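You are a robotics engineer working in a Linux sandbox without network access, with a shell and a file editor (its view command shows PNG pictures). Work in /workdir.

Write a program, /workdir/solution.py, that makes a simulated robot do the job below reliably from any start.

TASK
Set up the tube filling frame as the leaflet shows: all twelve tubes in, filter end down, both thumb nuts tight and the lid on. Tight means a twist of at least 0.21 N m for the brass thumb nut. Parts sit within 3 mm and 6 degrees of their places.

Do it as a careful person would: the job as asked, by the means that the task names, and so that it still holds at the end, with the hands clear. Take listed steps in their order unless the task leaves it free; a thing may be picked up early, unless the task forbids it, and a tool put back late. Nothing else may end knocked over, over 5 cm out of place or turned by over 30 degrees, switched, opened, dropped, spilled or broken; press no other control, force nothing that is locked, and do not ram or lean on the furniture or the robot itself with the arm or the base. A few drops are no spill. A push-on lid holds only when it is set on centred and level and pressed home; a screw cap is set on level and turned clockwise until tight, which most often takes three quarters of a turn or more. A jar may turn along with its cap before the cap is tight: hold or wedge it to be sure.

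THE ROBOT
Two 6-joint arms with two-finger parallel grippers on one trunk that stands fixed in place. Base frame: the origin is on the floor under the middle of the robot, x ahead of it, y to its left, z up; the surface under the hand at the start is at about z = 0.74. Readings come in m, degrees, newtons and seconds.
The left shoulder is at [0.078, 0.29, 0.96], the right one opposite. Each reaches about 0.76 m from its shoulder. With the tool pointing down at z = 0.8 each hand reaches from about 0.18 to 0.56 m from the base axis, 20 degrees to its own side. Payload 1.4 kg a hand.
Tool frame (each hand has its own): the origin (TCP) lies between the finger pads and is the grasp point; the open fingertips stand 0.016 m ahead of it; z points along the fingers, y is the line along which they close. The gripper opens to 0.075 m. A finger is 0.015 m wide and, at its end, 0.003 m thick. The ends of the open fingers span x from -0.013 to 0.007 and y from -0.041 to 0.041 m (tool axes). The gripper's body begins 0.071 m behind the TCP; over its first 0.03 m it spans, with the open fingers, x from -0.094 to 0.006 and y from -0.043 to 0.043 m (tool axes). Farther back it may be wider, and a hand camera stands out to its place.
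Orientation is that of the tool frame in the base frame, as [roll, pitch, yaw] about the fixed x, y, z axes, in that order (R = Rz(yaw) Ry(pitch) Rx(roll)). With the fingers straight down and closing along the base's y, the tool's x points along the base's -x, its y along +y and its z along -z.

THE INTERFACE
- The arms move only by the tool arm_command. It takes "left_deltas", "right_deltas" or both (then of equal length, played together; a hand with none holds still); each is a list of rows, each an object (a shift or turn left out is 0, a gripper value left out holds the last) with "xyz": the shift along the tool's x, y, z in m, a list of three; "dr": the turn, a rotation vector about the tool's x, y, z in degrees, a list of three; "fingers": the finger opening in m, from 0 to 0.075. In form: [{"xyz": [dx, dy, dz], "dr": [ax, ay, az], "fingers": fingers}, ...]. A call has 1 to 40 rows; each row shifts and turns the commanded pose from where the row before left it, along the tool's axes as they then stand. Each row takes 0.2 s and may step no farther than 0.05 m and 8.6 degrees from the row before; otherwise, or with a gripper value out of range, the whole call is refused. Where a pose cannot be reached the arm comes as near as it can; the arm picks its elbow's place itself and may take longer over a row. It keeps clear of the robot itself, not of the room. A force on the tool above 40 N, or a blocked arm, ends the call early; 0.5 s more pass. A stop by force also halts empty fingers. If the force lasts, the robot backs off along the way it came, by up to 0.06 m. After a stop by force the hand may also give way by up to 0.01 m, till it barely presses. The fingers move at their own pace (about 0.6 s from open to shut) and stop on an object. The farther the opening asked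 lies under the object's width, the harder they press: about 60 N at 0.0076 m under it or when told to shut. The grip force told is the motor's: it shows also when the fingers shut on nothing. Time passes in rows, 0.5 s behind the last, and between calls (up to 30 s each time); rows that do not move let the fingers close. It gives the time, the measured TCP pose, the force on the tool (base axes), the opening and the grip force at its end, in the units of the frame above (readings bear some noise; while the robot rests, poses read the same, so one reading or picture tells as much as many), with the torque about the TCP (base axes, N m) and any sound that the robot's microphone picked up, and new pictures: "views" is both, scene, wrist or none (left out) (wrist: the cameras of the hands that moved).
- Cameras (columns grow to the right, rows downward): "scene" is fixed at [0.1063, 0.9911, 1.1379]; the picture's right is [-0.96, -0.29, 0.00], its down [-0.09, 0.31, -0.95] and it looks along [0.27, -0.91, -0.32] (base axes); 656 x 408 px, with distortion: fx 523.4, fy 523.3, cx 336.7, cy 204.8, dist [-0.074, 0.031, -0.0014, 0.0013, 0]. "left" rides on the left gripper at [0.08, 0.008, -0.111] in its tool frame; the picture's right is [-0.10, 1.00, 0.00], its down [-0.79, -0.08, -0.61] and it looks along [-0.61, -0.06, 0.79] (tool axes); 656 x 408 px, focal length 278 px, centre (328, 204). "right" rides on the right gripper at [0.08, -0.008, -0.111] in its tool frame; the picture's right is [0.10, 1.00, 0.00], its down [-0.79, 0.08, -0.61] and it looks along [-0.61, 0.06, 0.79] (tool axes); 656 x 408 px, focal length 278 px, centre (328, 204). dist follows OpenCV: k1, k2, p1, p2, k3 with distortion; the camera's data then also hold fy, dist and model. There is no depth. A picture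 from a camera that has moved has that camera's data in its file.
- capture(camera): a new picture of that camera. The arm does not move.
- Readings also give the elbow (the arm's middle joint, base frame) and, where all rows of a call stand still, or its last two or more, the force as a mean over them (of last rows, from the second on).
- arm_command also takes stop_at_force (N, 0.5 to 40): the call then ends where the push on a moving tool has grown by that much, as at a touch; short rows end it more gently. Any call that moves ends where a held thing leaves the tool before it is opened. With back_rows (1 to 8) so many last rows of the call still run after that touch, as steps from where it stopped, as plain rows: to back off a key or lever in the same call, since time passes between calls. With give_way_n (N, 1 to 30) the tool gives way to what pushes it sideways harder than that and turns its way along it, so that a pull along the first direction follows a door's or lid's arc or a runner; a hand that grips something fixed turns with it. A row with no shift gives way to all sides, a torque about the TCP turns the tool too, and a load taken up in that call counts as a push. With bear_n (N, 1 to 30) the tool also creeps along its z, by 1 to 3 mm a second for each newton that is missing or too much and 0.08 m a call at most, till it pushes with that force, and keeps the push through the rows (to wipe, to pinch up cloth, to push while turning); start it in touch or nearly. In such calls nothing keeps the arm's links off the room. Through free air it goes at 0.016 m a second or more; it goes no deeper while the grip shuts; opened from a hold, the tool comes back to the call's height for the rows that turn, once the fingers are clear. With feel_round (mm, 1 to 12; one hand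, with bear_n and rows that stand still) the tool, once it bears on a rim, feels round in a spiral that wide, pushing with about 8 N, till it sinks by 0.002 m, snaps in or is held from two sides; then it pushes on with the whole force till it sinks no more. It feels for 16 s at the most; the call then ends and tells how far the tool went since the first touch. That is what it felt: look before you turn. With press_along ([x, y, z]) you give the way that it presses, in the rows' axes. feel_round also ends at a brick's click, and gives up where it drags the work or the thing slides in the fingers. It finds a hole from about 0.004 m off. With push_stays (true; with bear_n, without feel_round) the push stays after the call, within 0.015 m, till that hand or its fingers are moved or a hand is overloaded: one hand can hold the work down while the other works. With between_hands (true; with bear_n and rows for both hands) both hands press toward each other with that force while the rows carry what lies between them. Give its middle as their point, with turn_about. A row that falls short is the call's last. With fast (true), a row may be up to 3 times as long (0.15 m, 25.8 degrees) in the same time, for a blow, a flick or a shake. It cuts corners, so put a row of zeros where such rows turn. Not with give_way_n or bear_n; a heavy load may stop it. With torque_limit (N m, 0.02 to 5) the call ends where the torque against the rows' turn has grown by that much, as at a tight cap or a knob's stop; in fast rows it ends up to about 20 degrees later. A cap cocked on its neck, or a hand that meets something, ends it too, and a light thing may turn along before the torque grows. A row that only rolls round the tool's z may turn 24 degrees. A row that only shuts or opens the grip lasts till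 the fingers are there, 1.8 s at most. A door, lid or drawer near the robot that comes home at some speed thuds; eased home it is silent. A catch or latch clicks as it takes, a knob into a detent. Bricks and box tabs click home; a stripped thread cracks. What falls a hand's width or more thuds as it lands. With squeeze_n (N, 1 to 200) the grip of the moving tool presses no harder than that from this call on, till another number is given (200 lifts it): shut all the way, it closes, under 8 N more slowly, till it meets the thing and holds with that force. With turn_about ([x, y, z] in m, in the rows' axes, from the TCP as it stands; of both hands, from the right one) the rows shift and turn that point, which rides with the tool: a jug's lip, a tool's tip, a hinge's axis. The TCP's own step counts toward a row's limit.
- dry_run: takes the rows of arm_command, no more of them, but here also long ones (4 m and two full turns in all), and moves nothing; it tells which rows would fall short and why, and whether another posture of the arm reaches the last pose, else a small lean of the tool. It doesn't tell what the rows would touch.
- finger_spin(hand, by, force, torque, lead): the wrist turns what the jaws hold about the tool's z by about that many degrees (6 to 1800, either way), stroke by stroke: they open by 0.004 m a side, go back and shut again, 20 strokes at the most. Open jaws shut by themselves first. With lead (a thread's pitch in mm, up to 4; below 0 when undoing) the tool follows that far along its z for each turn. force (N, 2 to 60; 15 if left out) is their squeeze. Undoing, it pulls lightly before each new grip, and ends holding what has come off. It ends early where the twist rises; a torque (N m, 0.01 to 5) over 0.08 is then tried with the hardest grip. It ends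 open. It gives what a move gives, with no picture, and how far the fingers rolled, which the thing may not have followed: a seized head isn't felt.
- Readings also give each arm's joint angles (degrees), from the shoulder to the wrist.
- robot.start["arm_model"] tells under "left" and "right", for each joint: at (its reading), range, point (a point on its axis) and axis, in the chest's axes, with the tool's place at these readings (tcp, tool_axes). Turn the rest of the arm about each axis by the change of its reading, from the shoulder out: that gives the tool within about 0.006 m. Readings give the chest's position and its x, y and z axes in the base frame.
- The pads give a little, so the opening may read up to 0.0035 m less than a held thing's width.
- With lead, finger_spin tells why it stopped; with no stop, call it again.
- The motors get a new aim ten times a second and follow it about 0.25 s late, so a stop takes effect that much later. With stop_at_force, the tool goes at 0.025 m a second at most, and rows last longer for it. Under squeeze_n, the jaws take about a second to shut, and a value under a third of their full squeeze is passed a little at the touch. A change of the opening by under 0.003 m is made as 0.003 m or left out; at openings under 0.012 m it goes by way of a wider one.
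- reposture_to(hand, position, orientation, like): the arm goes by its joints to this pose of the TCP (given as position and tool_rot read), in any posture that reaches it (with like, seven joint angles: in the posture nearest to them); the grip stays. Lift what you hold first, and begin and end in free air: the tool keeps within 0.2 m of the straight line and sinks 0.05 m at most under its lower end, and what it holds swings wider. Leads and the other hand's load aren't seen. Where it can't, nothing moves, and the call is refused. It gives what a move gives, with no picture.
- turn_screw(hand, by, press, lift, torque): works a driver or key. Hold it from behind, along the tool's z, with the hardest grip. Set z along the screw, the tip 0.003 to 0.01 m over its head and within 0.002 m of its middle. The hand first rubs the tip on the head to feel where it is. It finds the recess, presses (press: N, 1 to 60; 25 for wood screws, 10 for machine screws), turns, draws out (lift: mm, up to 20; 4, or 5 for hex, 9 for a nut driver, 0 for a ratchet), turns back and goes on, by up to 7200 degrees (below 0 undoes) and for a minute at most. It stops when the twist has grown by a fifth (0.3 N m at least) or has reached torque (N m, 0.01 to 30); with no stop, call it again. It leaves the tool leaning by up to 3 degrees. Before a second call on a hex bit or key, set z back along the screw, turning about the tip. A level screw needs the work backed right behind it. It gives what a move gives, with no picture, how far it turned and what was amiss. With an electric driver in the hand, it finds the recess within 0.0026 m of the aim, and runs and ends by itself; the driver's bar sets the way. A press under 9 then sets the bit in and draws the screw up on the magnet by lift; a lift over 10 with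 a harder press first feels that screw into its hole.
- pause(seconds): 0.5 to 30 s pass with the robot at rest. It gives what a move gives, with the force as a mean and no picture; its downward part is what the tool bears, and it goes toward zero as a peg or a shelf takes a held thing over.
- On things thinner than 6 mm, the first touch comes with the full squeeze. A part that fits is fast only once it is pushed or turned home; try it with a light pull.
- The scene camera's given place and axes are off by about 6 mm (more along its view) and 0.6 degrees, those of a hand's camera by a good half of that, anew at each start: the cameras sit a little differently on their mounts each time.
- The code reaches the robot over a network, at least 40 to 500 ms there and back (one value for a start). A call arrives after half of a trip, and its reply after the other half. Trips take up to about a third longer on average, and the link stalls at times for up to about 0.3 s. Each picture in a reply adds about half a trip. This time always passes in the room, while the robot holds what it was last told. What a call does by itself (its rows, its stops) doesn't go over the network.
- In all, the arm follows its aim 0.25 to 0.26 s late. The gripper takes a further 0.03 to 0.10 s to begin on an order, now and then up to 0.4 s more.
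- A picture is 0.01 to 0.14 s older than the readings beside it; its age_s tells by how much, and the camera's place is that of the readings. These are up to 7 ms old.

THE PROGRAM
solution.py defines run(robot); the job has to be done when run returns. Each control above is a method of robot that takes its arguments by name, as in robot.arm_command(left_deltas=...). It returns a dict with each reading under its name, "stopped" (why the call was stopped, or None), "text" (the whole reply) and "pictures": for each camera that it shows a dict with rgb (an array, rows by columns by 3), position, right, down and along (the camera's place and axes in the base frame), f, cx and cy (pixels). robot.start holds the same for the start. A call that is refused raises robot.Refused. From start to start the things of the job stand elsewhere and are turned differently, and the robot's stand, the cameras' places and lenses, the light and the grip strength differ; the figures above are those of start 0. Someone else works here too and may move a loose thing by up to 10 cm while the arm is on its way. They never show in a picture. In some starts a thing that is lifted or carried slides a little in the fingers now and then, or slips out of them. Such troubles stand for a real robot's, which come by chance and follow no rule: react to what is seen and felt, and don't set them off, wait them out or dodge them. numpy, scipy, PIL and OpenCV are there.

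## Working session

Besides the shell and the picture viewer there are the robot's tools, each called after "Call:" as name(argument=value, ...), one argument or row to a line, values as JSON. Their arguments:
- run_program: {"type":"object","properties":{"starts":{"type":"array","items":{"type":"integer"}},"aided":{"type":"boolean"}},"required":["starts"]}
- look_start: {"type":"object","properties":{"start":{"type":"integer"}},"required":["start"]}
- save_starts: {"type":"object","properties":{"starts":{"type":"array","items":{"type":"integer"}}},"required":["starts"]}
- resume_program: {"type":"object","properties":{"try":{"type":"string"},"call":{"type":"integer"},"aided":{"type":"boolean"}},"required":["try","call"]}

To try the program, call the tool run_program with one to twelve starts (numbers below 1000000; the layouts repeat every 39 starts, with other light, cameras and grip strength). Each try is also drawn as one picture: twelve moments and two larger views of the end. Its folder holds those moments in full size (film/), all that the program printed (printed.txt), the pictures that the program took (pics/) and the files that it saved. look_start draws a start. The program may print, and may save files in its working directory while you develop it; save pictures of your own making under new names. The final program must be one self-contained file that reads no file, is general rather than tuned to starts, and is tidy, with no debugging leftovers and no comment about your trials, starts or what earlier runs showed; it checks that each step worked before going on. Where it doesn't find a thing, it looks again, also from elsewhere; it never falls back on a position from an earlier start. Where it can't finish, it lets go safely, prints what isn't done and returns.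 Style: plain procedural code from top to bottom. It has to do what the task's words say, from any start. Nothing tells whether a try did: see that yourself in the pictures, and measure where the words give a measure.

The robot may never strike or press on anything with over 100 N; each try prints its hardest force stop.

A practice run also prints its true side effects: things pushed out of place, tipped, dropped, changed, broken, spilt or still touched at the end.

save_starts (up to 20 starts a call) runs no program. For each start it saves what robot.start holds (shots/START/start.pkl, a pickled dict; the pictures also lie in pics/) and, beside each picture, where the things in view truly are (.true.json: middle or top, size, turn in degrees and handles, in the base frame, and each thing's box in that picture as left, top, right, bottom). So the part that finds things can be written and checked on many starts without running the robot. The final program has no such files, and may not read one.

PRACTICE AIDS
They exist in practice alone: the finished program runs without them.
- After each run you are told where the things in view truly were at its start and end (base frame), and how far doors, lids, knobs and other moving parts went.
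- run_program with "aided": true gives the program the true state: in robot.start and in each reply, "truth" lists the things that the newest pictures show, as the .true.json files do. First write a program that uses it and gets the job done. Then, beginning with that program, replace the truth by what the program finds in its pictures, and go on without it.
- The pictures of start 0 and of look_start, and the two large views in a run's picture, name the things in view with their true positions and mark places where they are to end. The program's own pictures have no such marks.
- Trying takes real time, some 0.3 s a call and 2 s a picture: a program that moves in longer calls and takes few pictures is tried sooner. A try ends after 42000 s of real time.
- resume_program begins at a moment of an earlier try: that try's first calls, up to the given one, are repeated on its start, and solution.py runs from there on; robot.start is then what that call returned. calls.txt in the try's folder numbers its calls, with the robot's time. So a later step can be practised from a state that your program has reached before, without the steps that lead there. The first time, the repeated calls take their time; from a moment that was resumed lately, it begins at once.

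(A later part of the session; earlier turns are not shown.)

View /workdir/v/m.png

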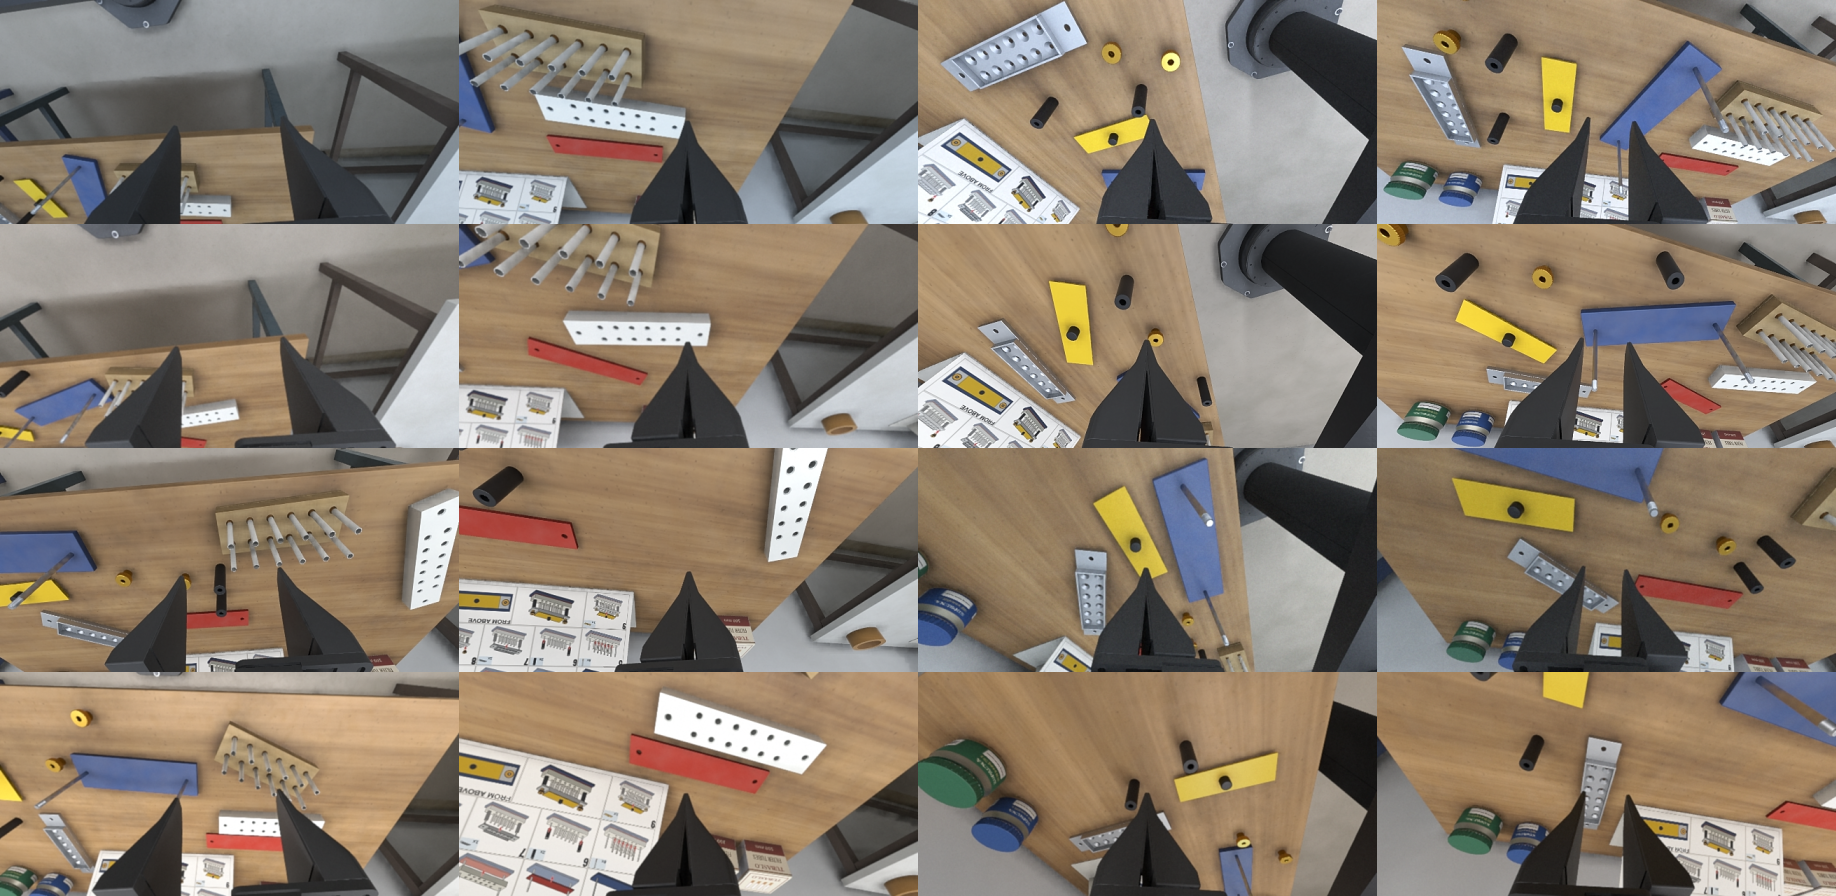

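```bash
cd /workdir && ls dev runs && wc -l dev/*.py && cat dev/kin.py && cat dev/cal0.py
```

```text
dev:
__pycache__
ba.py
ba0.pkl
ba1.pkl
ba2.pkl
cal0.pkl
cal0.py
exp0.py
kin.py
mont.py
msgs.py
rob.py
t1.py
t2.py
t3.py
t4.py
t5.py
t6.py
t7.py
t8.py

runs:
003_start7
004_start0
005_start0
006_start0
007_start41
007_start43
007_start44
007_start53
007_start65
007_start68
007_start70
007_start75
008_start0
009_start0
010_start0
011_start0
012_start0
013_start0
014_start0
015_start0
016_start0
017_start0
018_start0
019_start0
020_start0
021_start0
022_start0
  111 dev/ba.py
   33 dev/cal0.py
   43 dev/exp0.py
   37 dev/kin.py
   12 dev/mont.py
    5 dev/msgs.py
   42 dev/rob.py
   10 dev/t1.py
   22 dev/t2.py
   43 dev/t3.py
   35 dev/t4.py
   13 dev/t5.py
   15 dev/t6.py
   14 dev/t7.py
   11 dev/t8.py
  446 total
import numpy as np
from scipy.spatial.transform import Rotation as Ro
SIDE={'left':1,'right':-1}
def rx(a): c,s=np.cos(a),np.sin(a); return np.array([[1,0,0],[0,c,-s],[0,s,c]])
def ry(a): c,s=np.cos(a),np.sin(a); return np.array([[c,0,s],[0,1,0],[-s,0,c]])
def rz(a): c,s=np.cos(a),np.sin(a); return np.array([[c,-s,0],[s,c,0],[0,0,1]])
def T(R=np.eye(3),p=(0,0,0)):
    M=np.eye(4);M[:3,:3]=R;M[:3,3]=p;return M
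def inv(M): return T(M[:3,:3].T,-M[:3,:3].T@M[:3,3])
def rv(R): return Ro.from_matrix(R[:3,:3]).as_rotvec()
def ex(v): return Ro.from_rotvec(v).as_matrix()
rad=np.radians;deg=np.degrees
LO=rad([-140,-88,14,-88,-88,-118]);HI=rad([140,118,175,88,88,118])
def joints(h,a):
    s=SIDE[h];return rad([-s*a[0],a[1],a[3],a[4],-s*(a[5]-90),-s*a[6]])
def frames(h,q):
    F=[T(rz(q[0]),(0.06,0.3*SIDE[h],0.96))]
    for M in (T(ry(q[1]),(0.02,0,0)),T(ry(q[2]),(0,0,0.264)),T(ry(q[3]),(-0.06,0,0.245)),T(rx(q[4]),(0,0,0.074)),T(rz(q[5])),T(p=(0.044,0,0.1663))):
        F.append(F[-1]@M)
    return F
def fk(h,q): return frames(h,q)[-1]
def ik(h,M):
    R=M[:3,:3];w=M[:3,3]-R@[0.044,0,0.1663]-[0.06,0.3*SIDE[h],0.96]
    a=np.arctan2(w[1],w[0]);Q=rz(-a)@R
    b=-np.arcsin(Q[1,2]);phi=np.arctan2(Q[0,2],Q[2,2])%(2*np.pi);c=np.arctan2(Q[1,0],Q[1,1])
    r=np.hypot(w[0],w[1])-0.02-0.074*np.sin(phi);z=w[2]-0.074*np.cos(phi)
    l1,l2=0.264,np.hypot(0.06,0.245);k=(r*r+z*z-l1*l1-l2*l2)/(2*l1*l2)
    if abs(k)>1: return None
    e=np.arccos(k);q2=np.arctan2(r,z)-np.arctan2(l2*np.sin(e),l1+l2*k);q4=e+np.arctan2(0.06,0.245)
    return np.array([a,q2,q4,phi-q2-q4,b,c])
def ok(h,M,m=2):
    q=ik(h,M);return q is not None and (q>LO+rad(m)).all() and (q<HI-rad(m)).all()
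def pose(r,h): return T(Ro.from_euler('xyz',r[h+'_tool_rot'],degrees=True).as_matrix(),r[h+'_position'])
def campose(p): return T(np.array([p['right'],p['down'],p['along']]).T,p['position'])
def down(yaw,tilt=0,side=0): return rz(rad(yaw))@ry(rad(180-tilt))@rx(rad(side))
CAM={h:T(np.array([[-0.0975*s,0.9952,0],[-0.787,-0.0771*s,-0.612],[-0.609,-0.0597*s,0.791]]).T,(0.0803,0.008*s,-0.1111)) for h,s in SIDE.items()}
for h in CAM: CAM[h][:3,:3]=Ro.from_matrix(CAM[h][:3,:3]).as_matrix()
from ba import *
AX=[2,1,1,1,0,2]
def grav(h,q):
    F=frames(h,q);ms=[(1,(0,0,.13),1.4),(2,(-.05,0,.12),1.0),(3,(0.02,0,.05),.45),(4,(0,0,.03),.4),(5,(0.005,0,.08),.65)]
    t=np.zeros(6)
    for l,p,m in ms:
        w=tp(F[l],np.array(p))
        for j in range(l+1): t[j]+=np.cross(w-F[j][:3,3],[0,0,-9.81*m])@F[j][:3,AX[j]]
    return t
def tool(h,q,x):
    S=T(p=(.06,.3*SIDE[h],.96));return S@T(ex(x[18:21]),x[21:24])@inv(S)@fk(h,q+x[:6]+x[12:18]*grav(h,q))
def cam(h,q,x): return tool(h,q,x)@CAM[h]@T(ex(x[6:9]),x[9:12])
def toread(h,M,x):
    A=M.copy()
    for _ in range(4):
        q=ik(h,A)
        if q is None: return None
        A=A@inv(tool(h,q,x))@M
    return A
if __name__=='__main__':
    V=[v for r in('005_start0','006_start0') for v in load(r) if v['tag'] not in('fingers','leaf')]
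    X,d,KK,Cs,qs,Ss=pickle.load(open('ba2.pkl','rb'));out={}
    sd=np.r_[[.03]*6,[.006]*3,[.003]*3,[.01]*6,[.005]*3,[.01]*3]
    for h in SIDE:
        data=[(ik(h,pose(v['e'],h)),C,S) for v,C,q,S in zip(V,Cs,qs,Ss) if v['h']==h and q>.78]
        def r(y):
            o=[y]
            for q,C,S in data:
                E=inv(C)@cam(h,q,y*sd);o.append(np.linalg.solve(np.linalg.cholesky(S*4+np.diag([1e-3**2]*3+[2e-4**2]*3)),np.r_[rv(E),E[:3,3]]))
            return np.concatenate(o)
        x=least_squares(r,np.zeros(24),loss='soft_l1').x*sd;out[h]=x
        print(h,deg(x[:6]),deg(x[6:9]),x[9:12]*1e3,deg(x[12:18]),deg(x[18:21]),x[21:]*1e3)
    pickle.dump(out,open('cal0.pkl','wb'))
```

```bash
cd /workdir && cat dev/ba.py && cat dev/rob.py && cat dev/exp0.py
```

```text
from rob import *
from scipy.optimize import least_squares
from scipy.ndimage import map_coordinates
np.set_printoptions(precision=4,suppress=True,linewidth=170)
D0=dict(bl=.135,bw=.04,bt=.015,px=.11,pr=.004,ptop=.151,ptr=.003,pth=.135,
 padl=.128,padw=.028,padt=.008,padr=.0047,padz=.001,padx=.11,
 kl=.128,kw=.028,kt=.03,kr=.0045,kz=.0015,kp=.026,ky=.012,kx=.11,kR=.0047,
 rl=.1,rw=.036,rt=.03,rp=.032,ry=.018,tr=.004,tt=.106,
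 sr=.011,sh=.071,si=.0047,
 nr=.015,nh=.026,nz=.015,nn=.009,ni=.0045,
 ll=.09,lw=.028,lt=.008,lr=.009,lh=.026,
 yl=.128,yw=.028,yt=.01,yL=.09,yW=.028,yh=.026,yx=.11,yr=.0047,fr=.0025,fz=.004,fR=.0085,wall=.003)
def model(k,d):
    if k=='base': return [('box',d['bl'],d['bw'],0,d['bt'])]+[e for s in(-1,1) for e in[('cyl',s*d['px'],0,d['pr'],d['bt'],d['ptop']-.002,0),('ring',s*d['px'],0,d['ptr'],d['ptop'])]]
    if k=='pad': return [('box',d['padl'],d['padw'],0,d['padt'])]+[('ring',s*d['padx'],0,d['padr'],d['padt']-d['padz']) for s in(-1,1)]
    if k=='block': return [('box',d['kl'],d['kw'],0,d['kt'])]+[('ring',s*d['kx'],0,d['kR'],d['kt']-d['kz']) for s in(-1,1)]+[('ring',(i-2.5)*d['kp'],s*d['ky'],d['kr'],d['kt']-d['kz']) for i in range(6) for s in(-1,1)]
    if k=='rack': return [('box',d['rl'],d['rw'],0,d['rt'])]+[('cyl',(i-2.5)*d['rp'],s*d['ry'],d['tr'],d['rt']+.003,d['tt'],0) for i in range(6) for s in(-1,1)]+[('ring',(i-2.5)*d['rp'],s*d['ry'],d['tr'],d['tt']) for i in range(6) for s in(-1,1)]
    if k[:-1]=='sleeve': return [('cyl',0,0,d['sr'],0,d['sh'],1),('ring',0,0,d['si'],d['sh'])]
    if k[:-1]=='nut': return [('cyl',0,0,d['nr'],d['nz'],d['nh'],1),('cyl',0,0,d['nn'],0,d['nz'],2),('ring',0,0,d['ni'],d['nh'])]
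    if k=='lid': return [('box',d['ll'],d['lw'],d['lt']-.004,d['lt'],'top'),('cyl',0,0,d['lr'],d['lt'],d['lh'],1)]
    if k=='tray': return [('box',d['yl'],d['yw'],0,d['yt'],'top'),('box',d['yL'],d['yW'],d['yt'],d['yh'],'top')]+[('ring',s*d['yx'],0,d['yr'],d['yt']) for s in(-1,1)]+[('ring',(i-2.5)*d['kp'],s*d['ky'],d['fr'],d['fz']) for i in range(6) for s in(-1,1)]
def samples(prims,c):
    P=[];Tn=[];V=[]
    def line(a,b,n,v):
        a,b=np.array(a),np.array(b);t=(np.arange(n)+.5)/n;P.append(a+t[:,None]*(b-a));Tn.append(np.tile((b-a)/np.linalg.norm(b-a),(n,1)));V.append(np.full(n,v))
    def circ(x,y,r,z,n,v):
        a=np.arange(n)*2*np.pi/n;u=np.c_[np.cos(a),np.sin(a),0*a];P.append([x,y,z]+r*u);Tn.append(np.c_[-u[:,1],u[:,0],0*a]);V.append(v(u) if callable(v) else np.full(n,v))
    for p in prims:
        if p[0]=='box':
            hx,hy,z0,z1=p[1:5];top=len(p)>5;fx={s:s*c[0]>hx+.01 for s in(-1,1)};fy={s:s*c[1]>hy+.01 for s in(-1,1)}
            for s in(-1,1):
                line((-hx,s*hy,z1),(hx,s*hy,z1),30,True);line((s*hx,-hy,z1),(s*hx,hy,z1),12,True)
                if not top:
                    line((-hx,s*hy,z0),(hx,s*hy,z0),30,fy[s]);line((s*hx,-hy,z0),(s*hx,hy,z0),12,fx[s])
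                    for t in(-1,1): line((s*hx,t*hy,z0),(s*hx,t*hy,z1),3,fx[s]!=fy[t])
        elif p[0]=='ring': circ(*p[1:5],12,True)
        else:
            _,x,y,r,z0,z1,caps=p;e=np.array([c[0]-x,c[1]-y]);L=np.linalg.norm(e);a=np.arctan2(e[1],e[0]);b=np.arccos(min(r/L,1))
            for s in(-1,1):
                q=[x+r*np.cos(a+s*b),y+r*np.sin(a+s*b)];line(q+[z0],q+[z1],8,L>r+.02)
            if caps==1: circ(x,y,r,z1,24,True)
            if caps: circ(x,y,r,z0,24,lambda u:u[:,:2]@e>r+.01)
    return np.vstack(P),np.vstack(Tn),np.concatenate(V)
def hidden(prims,c,P):
    d=c-P;L=np.linalg.norm(d,axis=1);d=d/L[:,None];h=np.zeros(len(P),bool);e=.0006
    for p in prims:
        if p[0]=='box':
            lo=np.array([-p[1]+e,-p[2]+e,p[3]+e]);hi=np.array([p[1]-e,p[2]-e,p[4]-.002 if p[4]-p[3]>.005 else p[4]-e])
            a,b=(lo-P)/d,(hi-P)/d;t0=np.minimum(a,b).max(1);t1=np.maximum(a,b).min(1);h|=(t1>t0)&(t0>0)
        elif p[0]=='cyl':
            o=P[:,:2]-p[1:3];A=(d[:,:2]**2).sum(1)+1e-12;B=(o*d[:,:2]).sum(1);q=B*B-A*((o*o).sum(1)-(p[3]-e)**2);s=np.sqrt(np.maximum(q,0))
            t0=np.maximum((-B-s)/A,(p[4]+e-P[:,2])/d[:,2]);t1=np.minimum((-B+s)/A,(p[5]-e-P[:,2])/d[:,2]);h|=(q>0)&(t1>t0)&(t1>0)
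    return h
def proj(C,P,K=(277.6,328,204,0)):
    Q=(P-C[:3,3])@C[:3,:3];x=Q[:,:2]/Q[:,2:];return K[0]*x*(1+K[3]*(x*x).sum(1)[:,None])+[K[1]-.5,K[2]-.5],Q[:,2]
def tp(M,P): return P@M[:3,:3].T+M[:3,3]
def gmask(im,op):
    m=np.zeros(im.shape[:2],np.uint8);w=op*1000
    m[300:,int(150-w*.9):int(505+w*.9)]=1
    for s in(-1,1): cv2.fillPoly(m,[np.int32([[328+s*(w*.9-22),160],[328+s*(w*.9+26),160],[328+s*(w*1.9+115),300],[328+s*(w*.8-22),310]])],1)
    return m
def scene(C,poses,d,mask,K):
    out=[];M={k:model(k,d) for k in poses}
    for k,X in poses.items():
        P,Tn,V=samples(M[k],tp(inv(X),C[:3,3]));W=tp(X,P);u,z=proj(C,W,K);u2,_=proj(C,tp(X,P+1e-4*Tn),K)
        V=V&(z>.05)&(z<.6)&(u>4).all(1)&(u<[651,403]).all(1)
        V[V]=mask[u[V,1].astype(int),u[V,0].astype(int)]==0
        for j,Y in poses.items():
            if V.any(): V[V]=~hidden(M[j],tp(inv(Y),C[:3,3]),tp(inv(Y),W[V]))
        t=u2-u;n=np.c_[t[:,1],-t[:,0]];n/=np.linalg.norm(n,axis=1)[:,None]+1e-12
        i=np.flatnonzero(V);out.append((k,i,W[i],u[i],n[i]))
    return out
GAM=[2.2]
def search(f,u,n,R):
    s=np.arange(-R-1,R+1.01,.5);t=np.c_[-n[:,1],n[:,0]];pr=0
    for o in(-1,0,1):
        q=(u[:,None]+s[None,:,None]*n[:,None]+o*t[:,None]).astype(np.float32);pr=pr+cv2.remap(f,q[...,0],q[...,1],cv2.INTER_CUBIC,borderMode=cv2.BORDER_REPLICATE)/3
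    li=(np.maximum(pr,0)/255)**GAM[0];mid=np.maximum((li[:,2:]+li[:,:-2]).mean(2)/2,1e-4)
    g=np.linalg.norm(pr[:,2:]-pr[:,:-2],axis=2);gl=np.linalg.norm(li[:,2:]-li[:,:-2],axis=2);s=s[1:-1];g0=g;g=gl;pk=(g[:,1:-1]>=g[:,2:])&(g[:,1:-1]>g[:,:-2])
    sc=pk*np.minimum(g0[:,1:-1],30)*np.exp(-.5*(s[1:-1]/(R*.6))**2);j=sc.argmax(1)+1;r=np.arange(len(u));a,b,c=g[r,j-1],g[r,j],g[r,j+1]
    return s[j]+.25*(a-c)/np.minimum(a-2*b+c,-1e-9),(sc.max(1)>0)&(g0[r,j]>7)
def upd(C,x): return C@T(ex(x[:3]),x[3:])
def coarse(f,C,S,K,rng=7):
    g=cv2.GaussianBlur(f,(0,0),1.2);gx=cv2.Sobel(g,5,1,0)/8;gy=cv2.Sobel(g,5,0,1)/8
    mp=np.array([np.linalg.norm(gx*np.cos(a)+gy*np.sin(a),axis=2) for a in np.arange(8)*np.pi/8]);mx=mp.max(0)+1e-6
    mp=np.minimum(mx,14)*(mp/mx)**8;mp=np.array([cv2.GaussianBlur(cv2.dilate(m,np.ones((3,3))),(0,0),1.5) for m in mp])
    W=np.vstack([s[2] for s in S]);n=np.vstack([s[4] for s in S]);o=np.round(np.arctan2(n[:,1],n[:,0])/np.pi*8).astype(int)%8
    def sc(x):
        u=np.round(proj(upd(C,x),W,K)[0]).astype(int);return mp[o,u[:,1].clip(0,407),u[:,0].clip(0,655)].mean()
    r=np.random.default_rng(0);X=r.normal(size=(2500,6))*np.r_[rad([2.5]*3),[.004]*3]*rng/7
    for it in range(6):
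        v=np.array([sc(x) for x in X]);E=X[np.argsort(-v)[:12]];X=np.vstack([E,np.repeat(E,30,0)+r.normal(size=(360,6))*np.r_[rad([.6]*3),[.003]*3]*.75**it])
    return upd(C,X[0])
def refine(f,C,poses,d,mask,K,Rs=(4,3,2,2)):
    for R in Rs:
        S=scene(C,poses,d,mask,K);W=np.vstack([s[2] for s in S]);u=np.vstack([s[3] for s in S]);n=np.vstack([s[4] for s in S]);e,g=search(f,u,n,R)
        tg=(u*n).sum(1)+e
        x=least_squares(lambda x:np.r_[((proj(upd(C,x),W[g],K)[0]*n[g]).sum(1)-tg[g]),x*[30,30,30,100,100,100]],np.zeros(6),loss='cauchy',f_scale=R*.25,x_scale=1e-3).x;C=upd(C,x)
    return C,(g&(abs(e)<.8)).mean(),len(g)
def draw(im,S,sc=2):
    im=cv2.resize(im,None,fx=sc,fy=sc,interpolation=cv2.INTER_CUBIC)
    for s in S:
        for u in s[3]: cv2.circle(im,tuple(np.int32(((u+.5)*sc-.5)*8)),6,(0,255,0),-1,cv2.LINE_AA,3)
    return im
def load(run):
    out=[]
    for e in pickle.load(open(f'../runs/{run}/log.pkl','rb')):
        for h,p in e['pics'].items():
            if h!='scene': out.append(dict(h=h,e=e,p=p,file=f"../runs/{run}/{p['file']}",tag=e['tag']))
    return out
def planar(x,y,a): return T(rz(a),(x,y,.74))
from kin import *
import pickle,cv2
class Rob:
    def __init__(s,robot):
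        s.r=robot;s.last=robot.start;s.cmd={h:pose(robot.start,h) for h in SIDE};s.log=[];s.n=0
    def rec(s,r,**k):
        e={a:b for a,b in r.items() if a not in('pictures','arm_model')};e.update(k);e['cmd']={h:s.cmd[h].copy() for h in SIDE};e['pics']={}
        for c,p in r.get('pictures',{}).items():
            f=f'p{s.n:03d}_{c}.png';cv2.imwrite(f,p['rgb'][...,::-1]);e['pics'][c]=dict({a:b for a,b in p.items() if a!='rgb'},file=f);s.n+=1
        s.log.append(e);pickle.dump(s.log,open('log.pkl','wb'))
        if 'left_position' in r: s.last=r
        if r['stopped']: print('stopped',r['stopped'])
        return r
    def rows(s,h,path):
        out=[];A=s.cmd[h]
        for B in path:
            D=inv(A)@B;out.append({'xyz':D[:3,3].tolist(),'dr':deg(rv(D)).tolist()});A=B
        s.cmd[h]=A;return out
    def jpath(s,h,M,v=0.04):
        a,b=ik(h,s.cmd[h]),ik(h,M)
        n=1
        while 1:
            P=[fk(h,a+(b-a)*i/n) for i in range(n+1)]
            if all(np.linalg.norm(B[:3,3]-A[:3,3])<v and np.linalg.norm(rv(inv(A)@B))<rad(8) for A,B in zip(P,P[1:])): return P[1:]
            n+=1
    def lpath(s,h,M,v=0.04):
        A=s.cmd[h];d=M[:3,3]-A[:3,3];w=rv(inv(A)@M);n=int(max(np.linalg.norm(d)/v,np.linalg.norm(w)/rad(8)))+1
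        return [T(A[:3,:3]@ex(w*i/n),A[:3,3]+d*i/n) for i in range(1,n+1)]
    def go(s,h,M,v=0.04,lin=False,fingers=None,still=1,tag='',**k):
        rows=s.rows(h,(s.lpath if lin else s.jpath)(h,M,v))+[{'xyz':[0,0,0]}]*still
        if fingers is not None: rows[0]=dict(rows[0],fingers=fingers)
        while len(rows)>40:
            s.r.arm_command(**{h+'_deltas':rows[:40]});rows=rows[40:]
        return s.rec(s.r.arm_command(**{h+'_deltas':rows},**k),hand=h,tag=tag)
    def grip(s,h,f,n=3,tag='',**k):
        return s.rec(s.r.arm_command(**{h+'_deltas':[{'fingers':f}]+[{'xyz':[0,0,0]}]*n},**k),hand=h,tag=tag)
    def show(s,h,t=''):
        r=s.last;D=inv(s.cmd[h])@pose(r,h)
        print(t,r['time_s'],r[h+'_position'],'err mm',np.round(1e3*(pose(r,h)-s.cmd[h])[:3,3],1),'deg',np.round(deg(rv(D)),1),'F',r[h+'_contact_force'],'q',r[h+'_joint angles'],r[h+'_opening'],r[h+'_finger_force'])
def viewpose(h,target,dist,yaw,tilt,side=0,pix=(328,130)):
    R=down(yaw,tilt,side);C=T(R)@CAM[h];d=np.array([(pix[0]-328)/277.6,(pix[1]-204)/277.6,1]);d/=np.linalg.norm(d)
    return T(R,np.array(target)-dist*C[:3,:3]@d-C[:3,3])
from cal0 import *
X0=pickle.load(open('/workdir/dev/cal0.pkl','rb'))
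P0=dict(base=planar(.3916,-.0071,.0153),pad=planar(.5681,.3642,-1.7367),block=planar(.4473,.3402,-1.7052),rack=planar(.3111,.2651,-1.4161),
 s1=planar(.3985,.1641,0),s2=planar(.5302,-.2778,0),tray=planar(.6139,-.1979,1.6335),lid=planar(.3821,-.1636,.9647),n1=planar(.2528,-.2773,0),n2=planar(.3533,-.3736,0))
class Ex(Rob):
    def true(s,h): return tool(h,ik(h,pose(s.last,h)),X0[h])
    def to(s,h,M,fix=0,**k):
        A=toread(h,M,X0[h]);r=s.go(h,s.bias(h)@A if k.pop('keep',0) else A,**k)
        for _ in range(fix):
            E=inv(pose(s.last,h))@A
            r=s.go(h,s.cmd[h]@E,lin=True,still=1)
        return r
    def by(s,h,d,**k): return s.go(h,T(p=d)@s.cmd[h],lin=True,**k)
    def sh(s,h,t=''):
        r=s.last;M=s.true(h)
        print(t,r['time_s'],'true',np.round(1e3*(M[:3,3]-[0,0,.74]),1),'lag',np.round(1e3*(pose(r,h)-s.cmd[h])[:3,3],1),'F',r[h+'_contact_force'],'T',r[h+'_torque'],'op',r[h+'_opening'],r[h+'_finger_force'])
def at(X,p,yaw=0,tilt=0): return X@T(down(yaw,tilt),p)
def tr(r,*names):
    o=''
    for t in r.get('truth',[]):
        if any(n in t['name'] for n in names): o+=f" {t['name'].split()[-1]} {np.round(np.array(t['centre'])*1e3-[0,0,740],1)} {t['yaw']}"
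    print('   truth',o)
def tip(R,p):
    # pose whose lowest fingertip corner is at p
    c=np.array([[x,0,.016] for x in(-.005,.007)])@R[:3,:3].T
    return T(R[:3,:3],np.array(p)-c[c[:,2].argmin()])
def resume(robot,run,i=-1):
    R=Ex(robot);L=pickle.load(open(f'/workdir/runs/{run}/log.pkl','rb'));R.cmd=L[i]['cmd'];R.last=[e for e in L[:len(L)+i+1 if i<0 else i+1] if 'left_position' in e][-1];return R
def fine(R,h,M,off=np.eye(4),tol=.0005,n=8,**k):
    # bring point `off` of the tool to where M has it, by readings
    for i in range(n):
        d=(M@off)[:3,3]-(R.true(h)@off)[:3,3];w=rv(M@inv(R.true(h)))
        if np.linalg.norm(d[:2])<tol and abs(d[2])<.002 and np.linalg.norm(w)<rad(1.2): break
        p=(R.cmd[h]@off)[:3,3];W=ex(w*.8) if np.linalg.norm(w)>rad(.8) else np.eye(3)
        R.go(h,T(p=p+d*.8)@T(W)@T(p=-p)@R.cmd[h],lin=True)
    print('fine',i,np.round(d*1e3,1),np.round(deg(w),1))
def peck(R,h,D,G,depth=.008,step=.0012):
    for o in [(0,0)]+[(np.cos(a),np.sin(a)) for a in np.arange(6)*np.pi/3]+[(2*np.cos(a),2*np.sin(a)) for a in np.arange(12)*np.pi/6]:
        M=T(p=(o[0]*step,o[1]*step,0))@D@G
        fine(R,h,M,inv(G));C=R.cmd[h].copy()
        R.by(h,(0,0,-depth),v=.0015);R.sh(h,f'peck{np.round(o,1)}')
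        if R.last[h+'_contact_force'][2]<4: return True
        R.go(h,C,lin=True)
```

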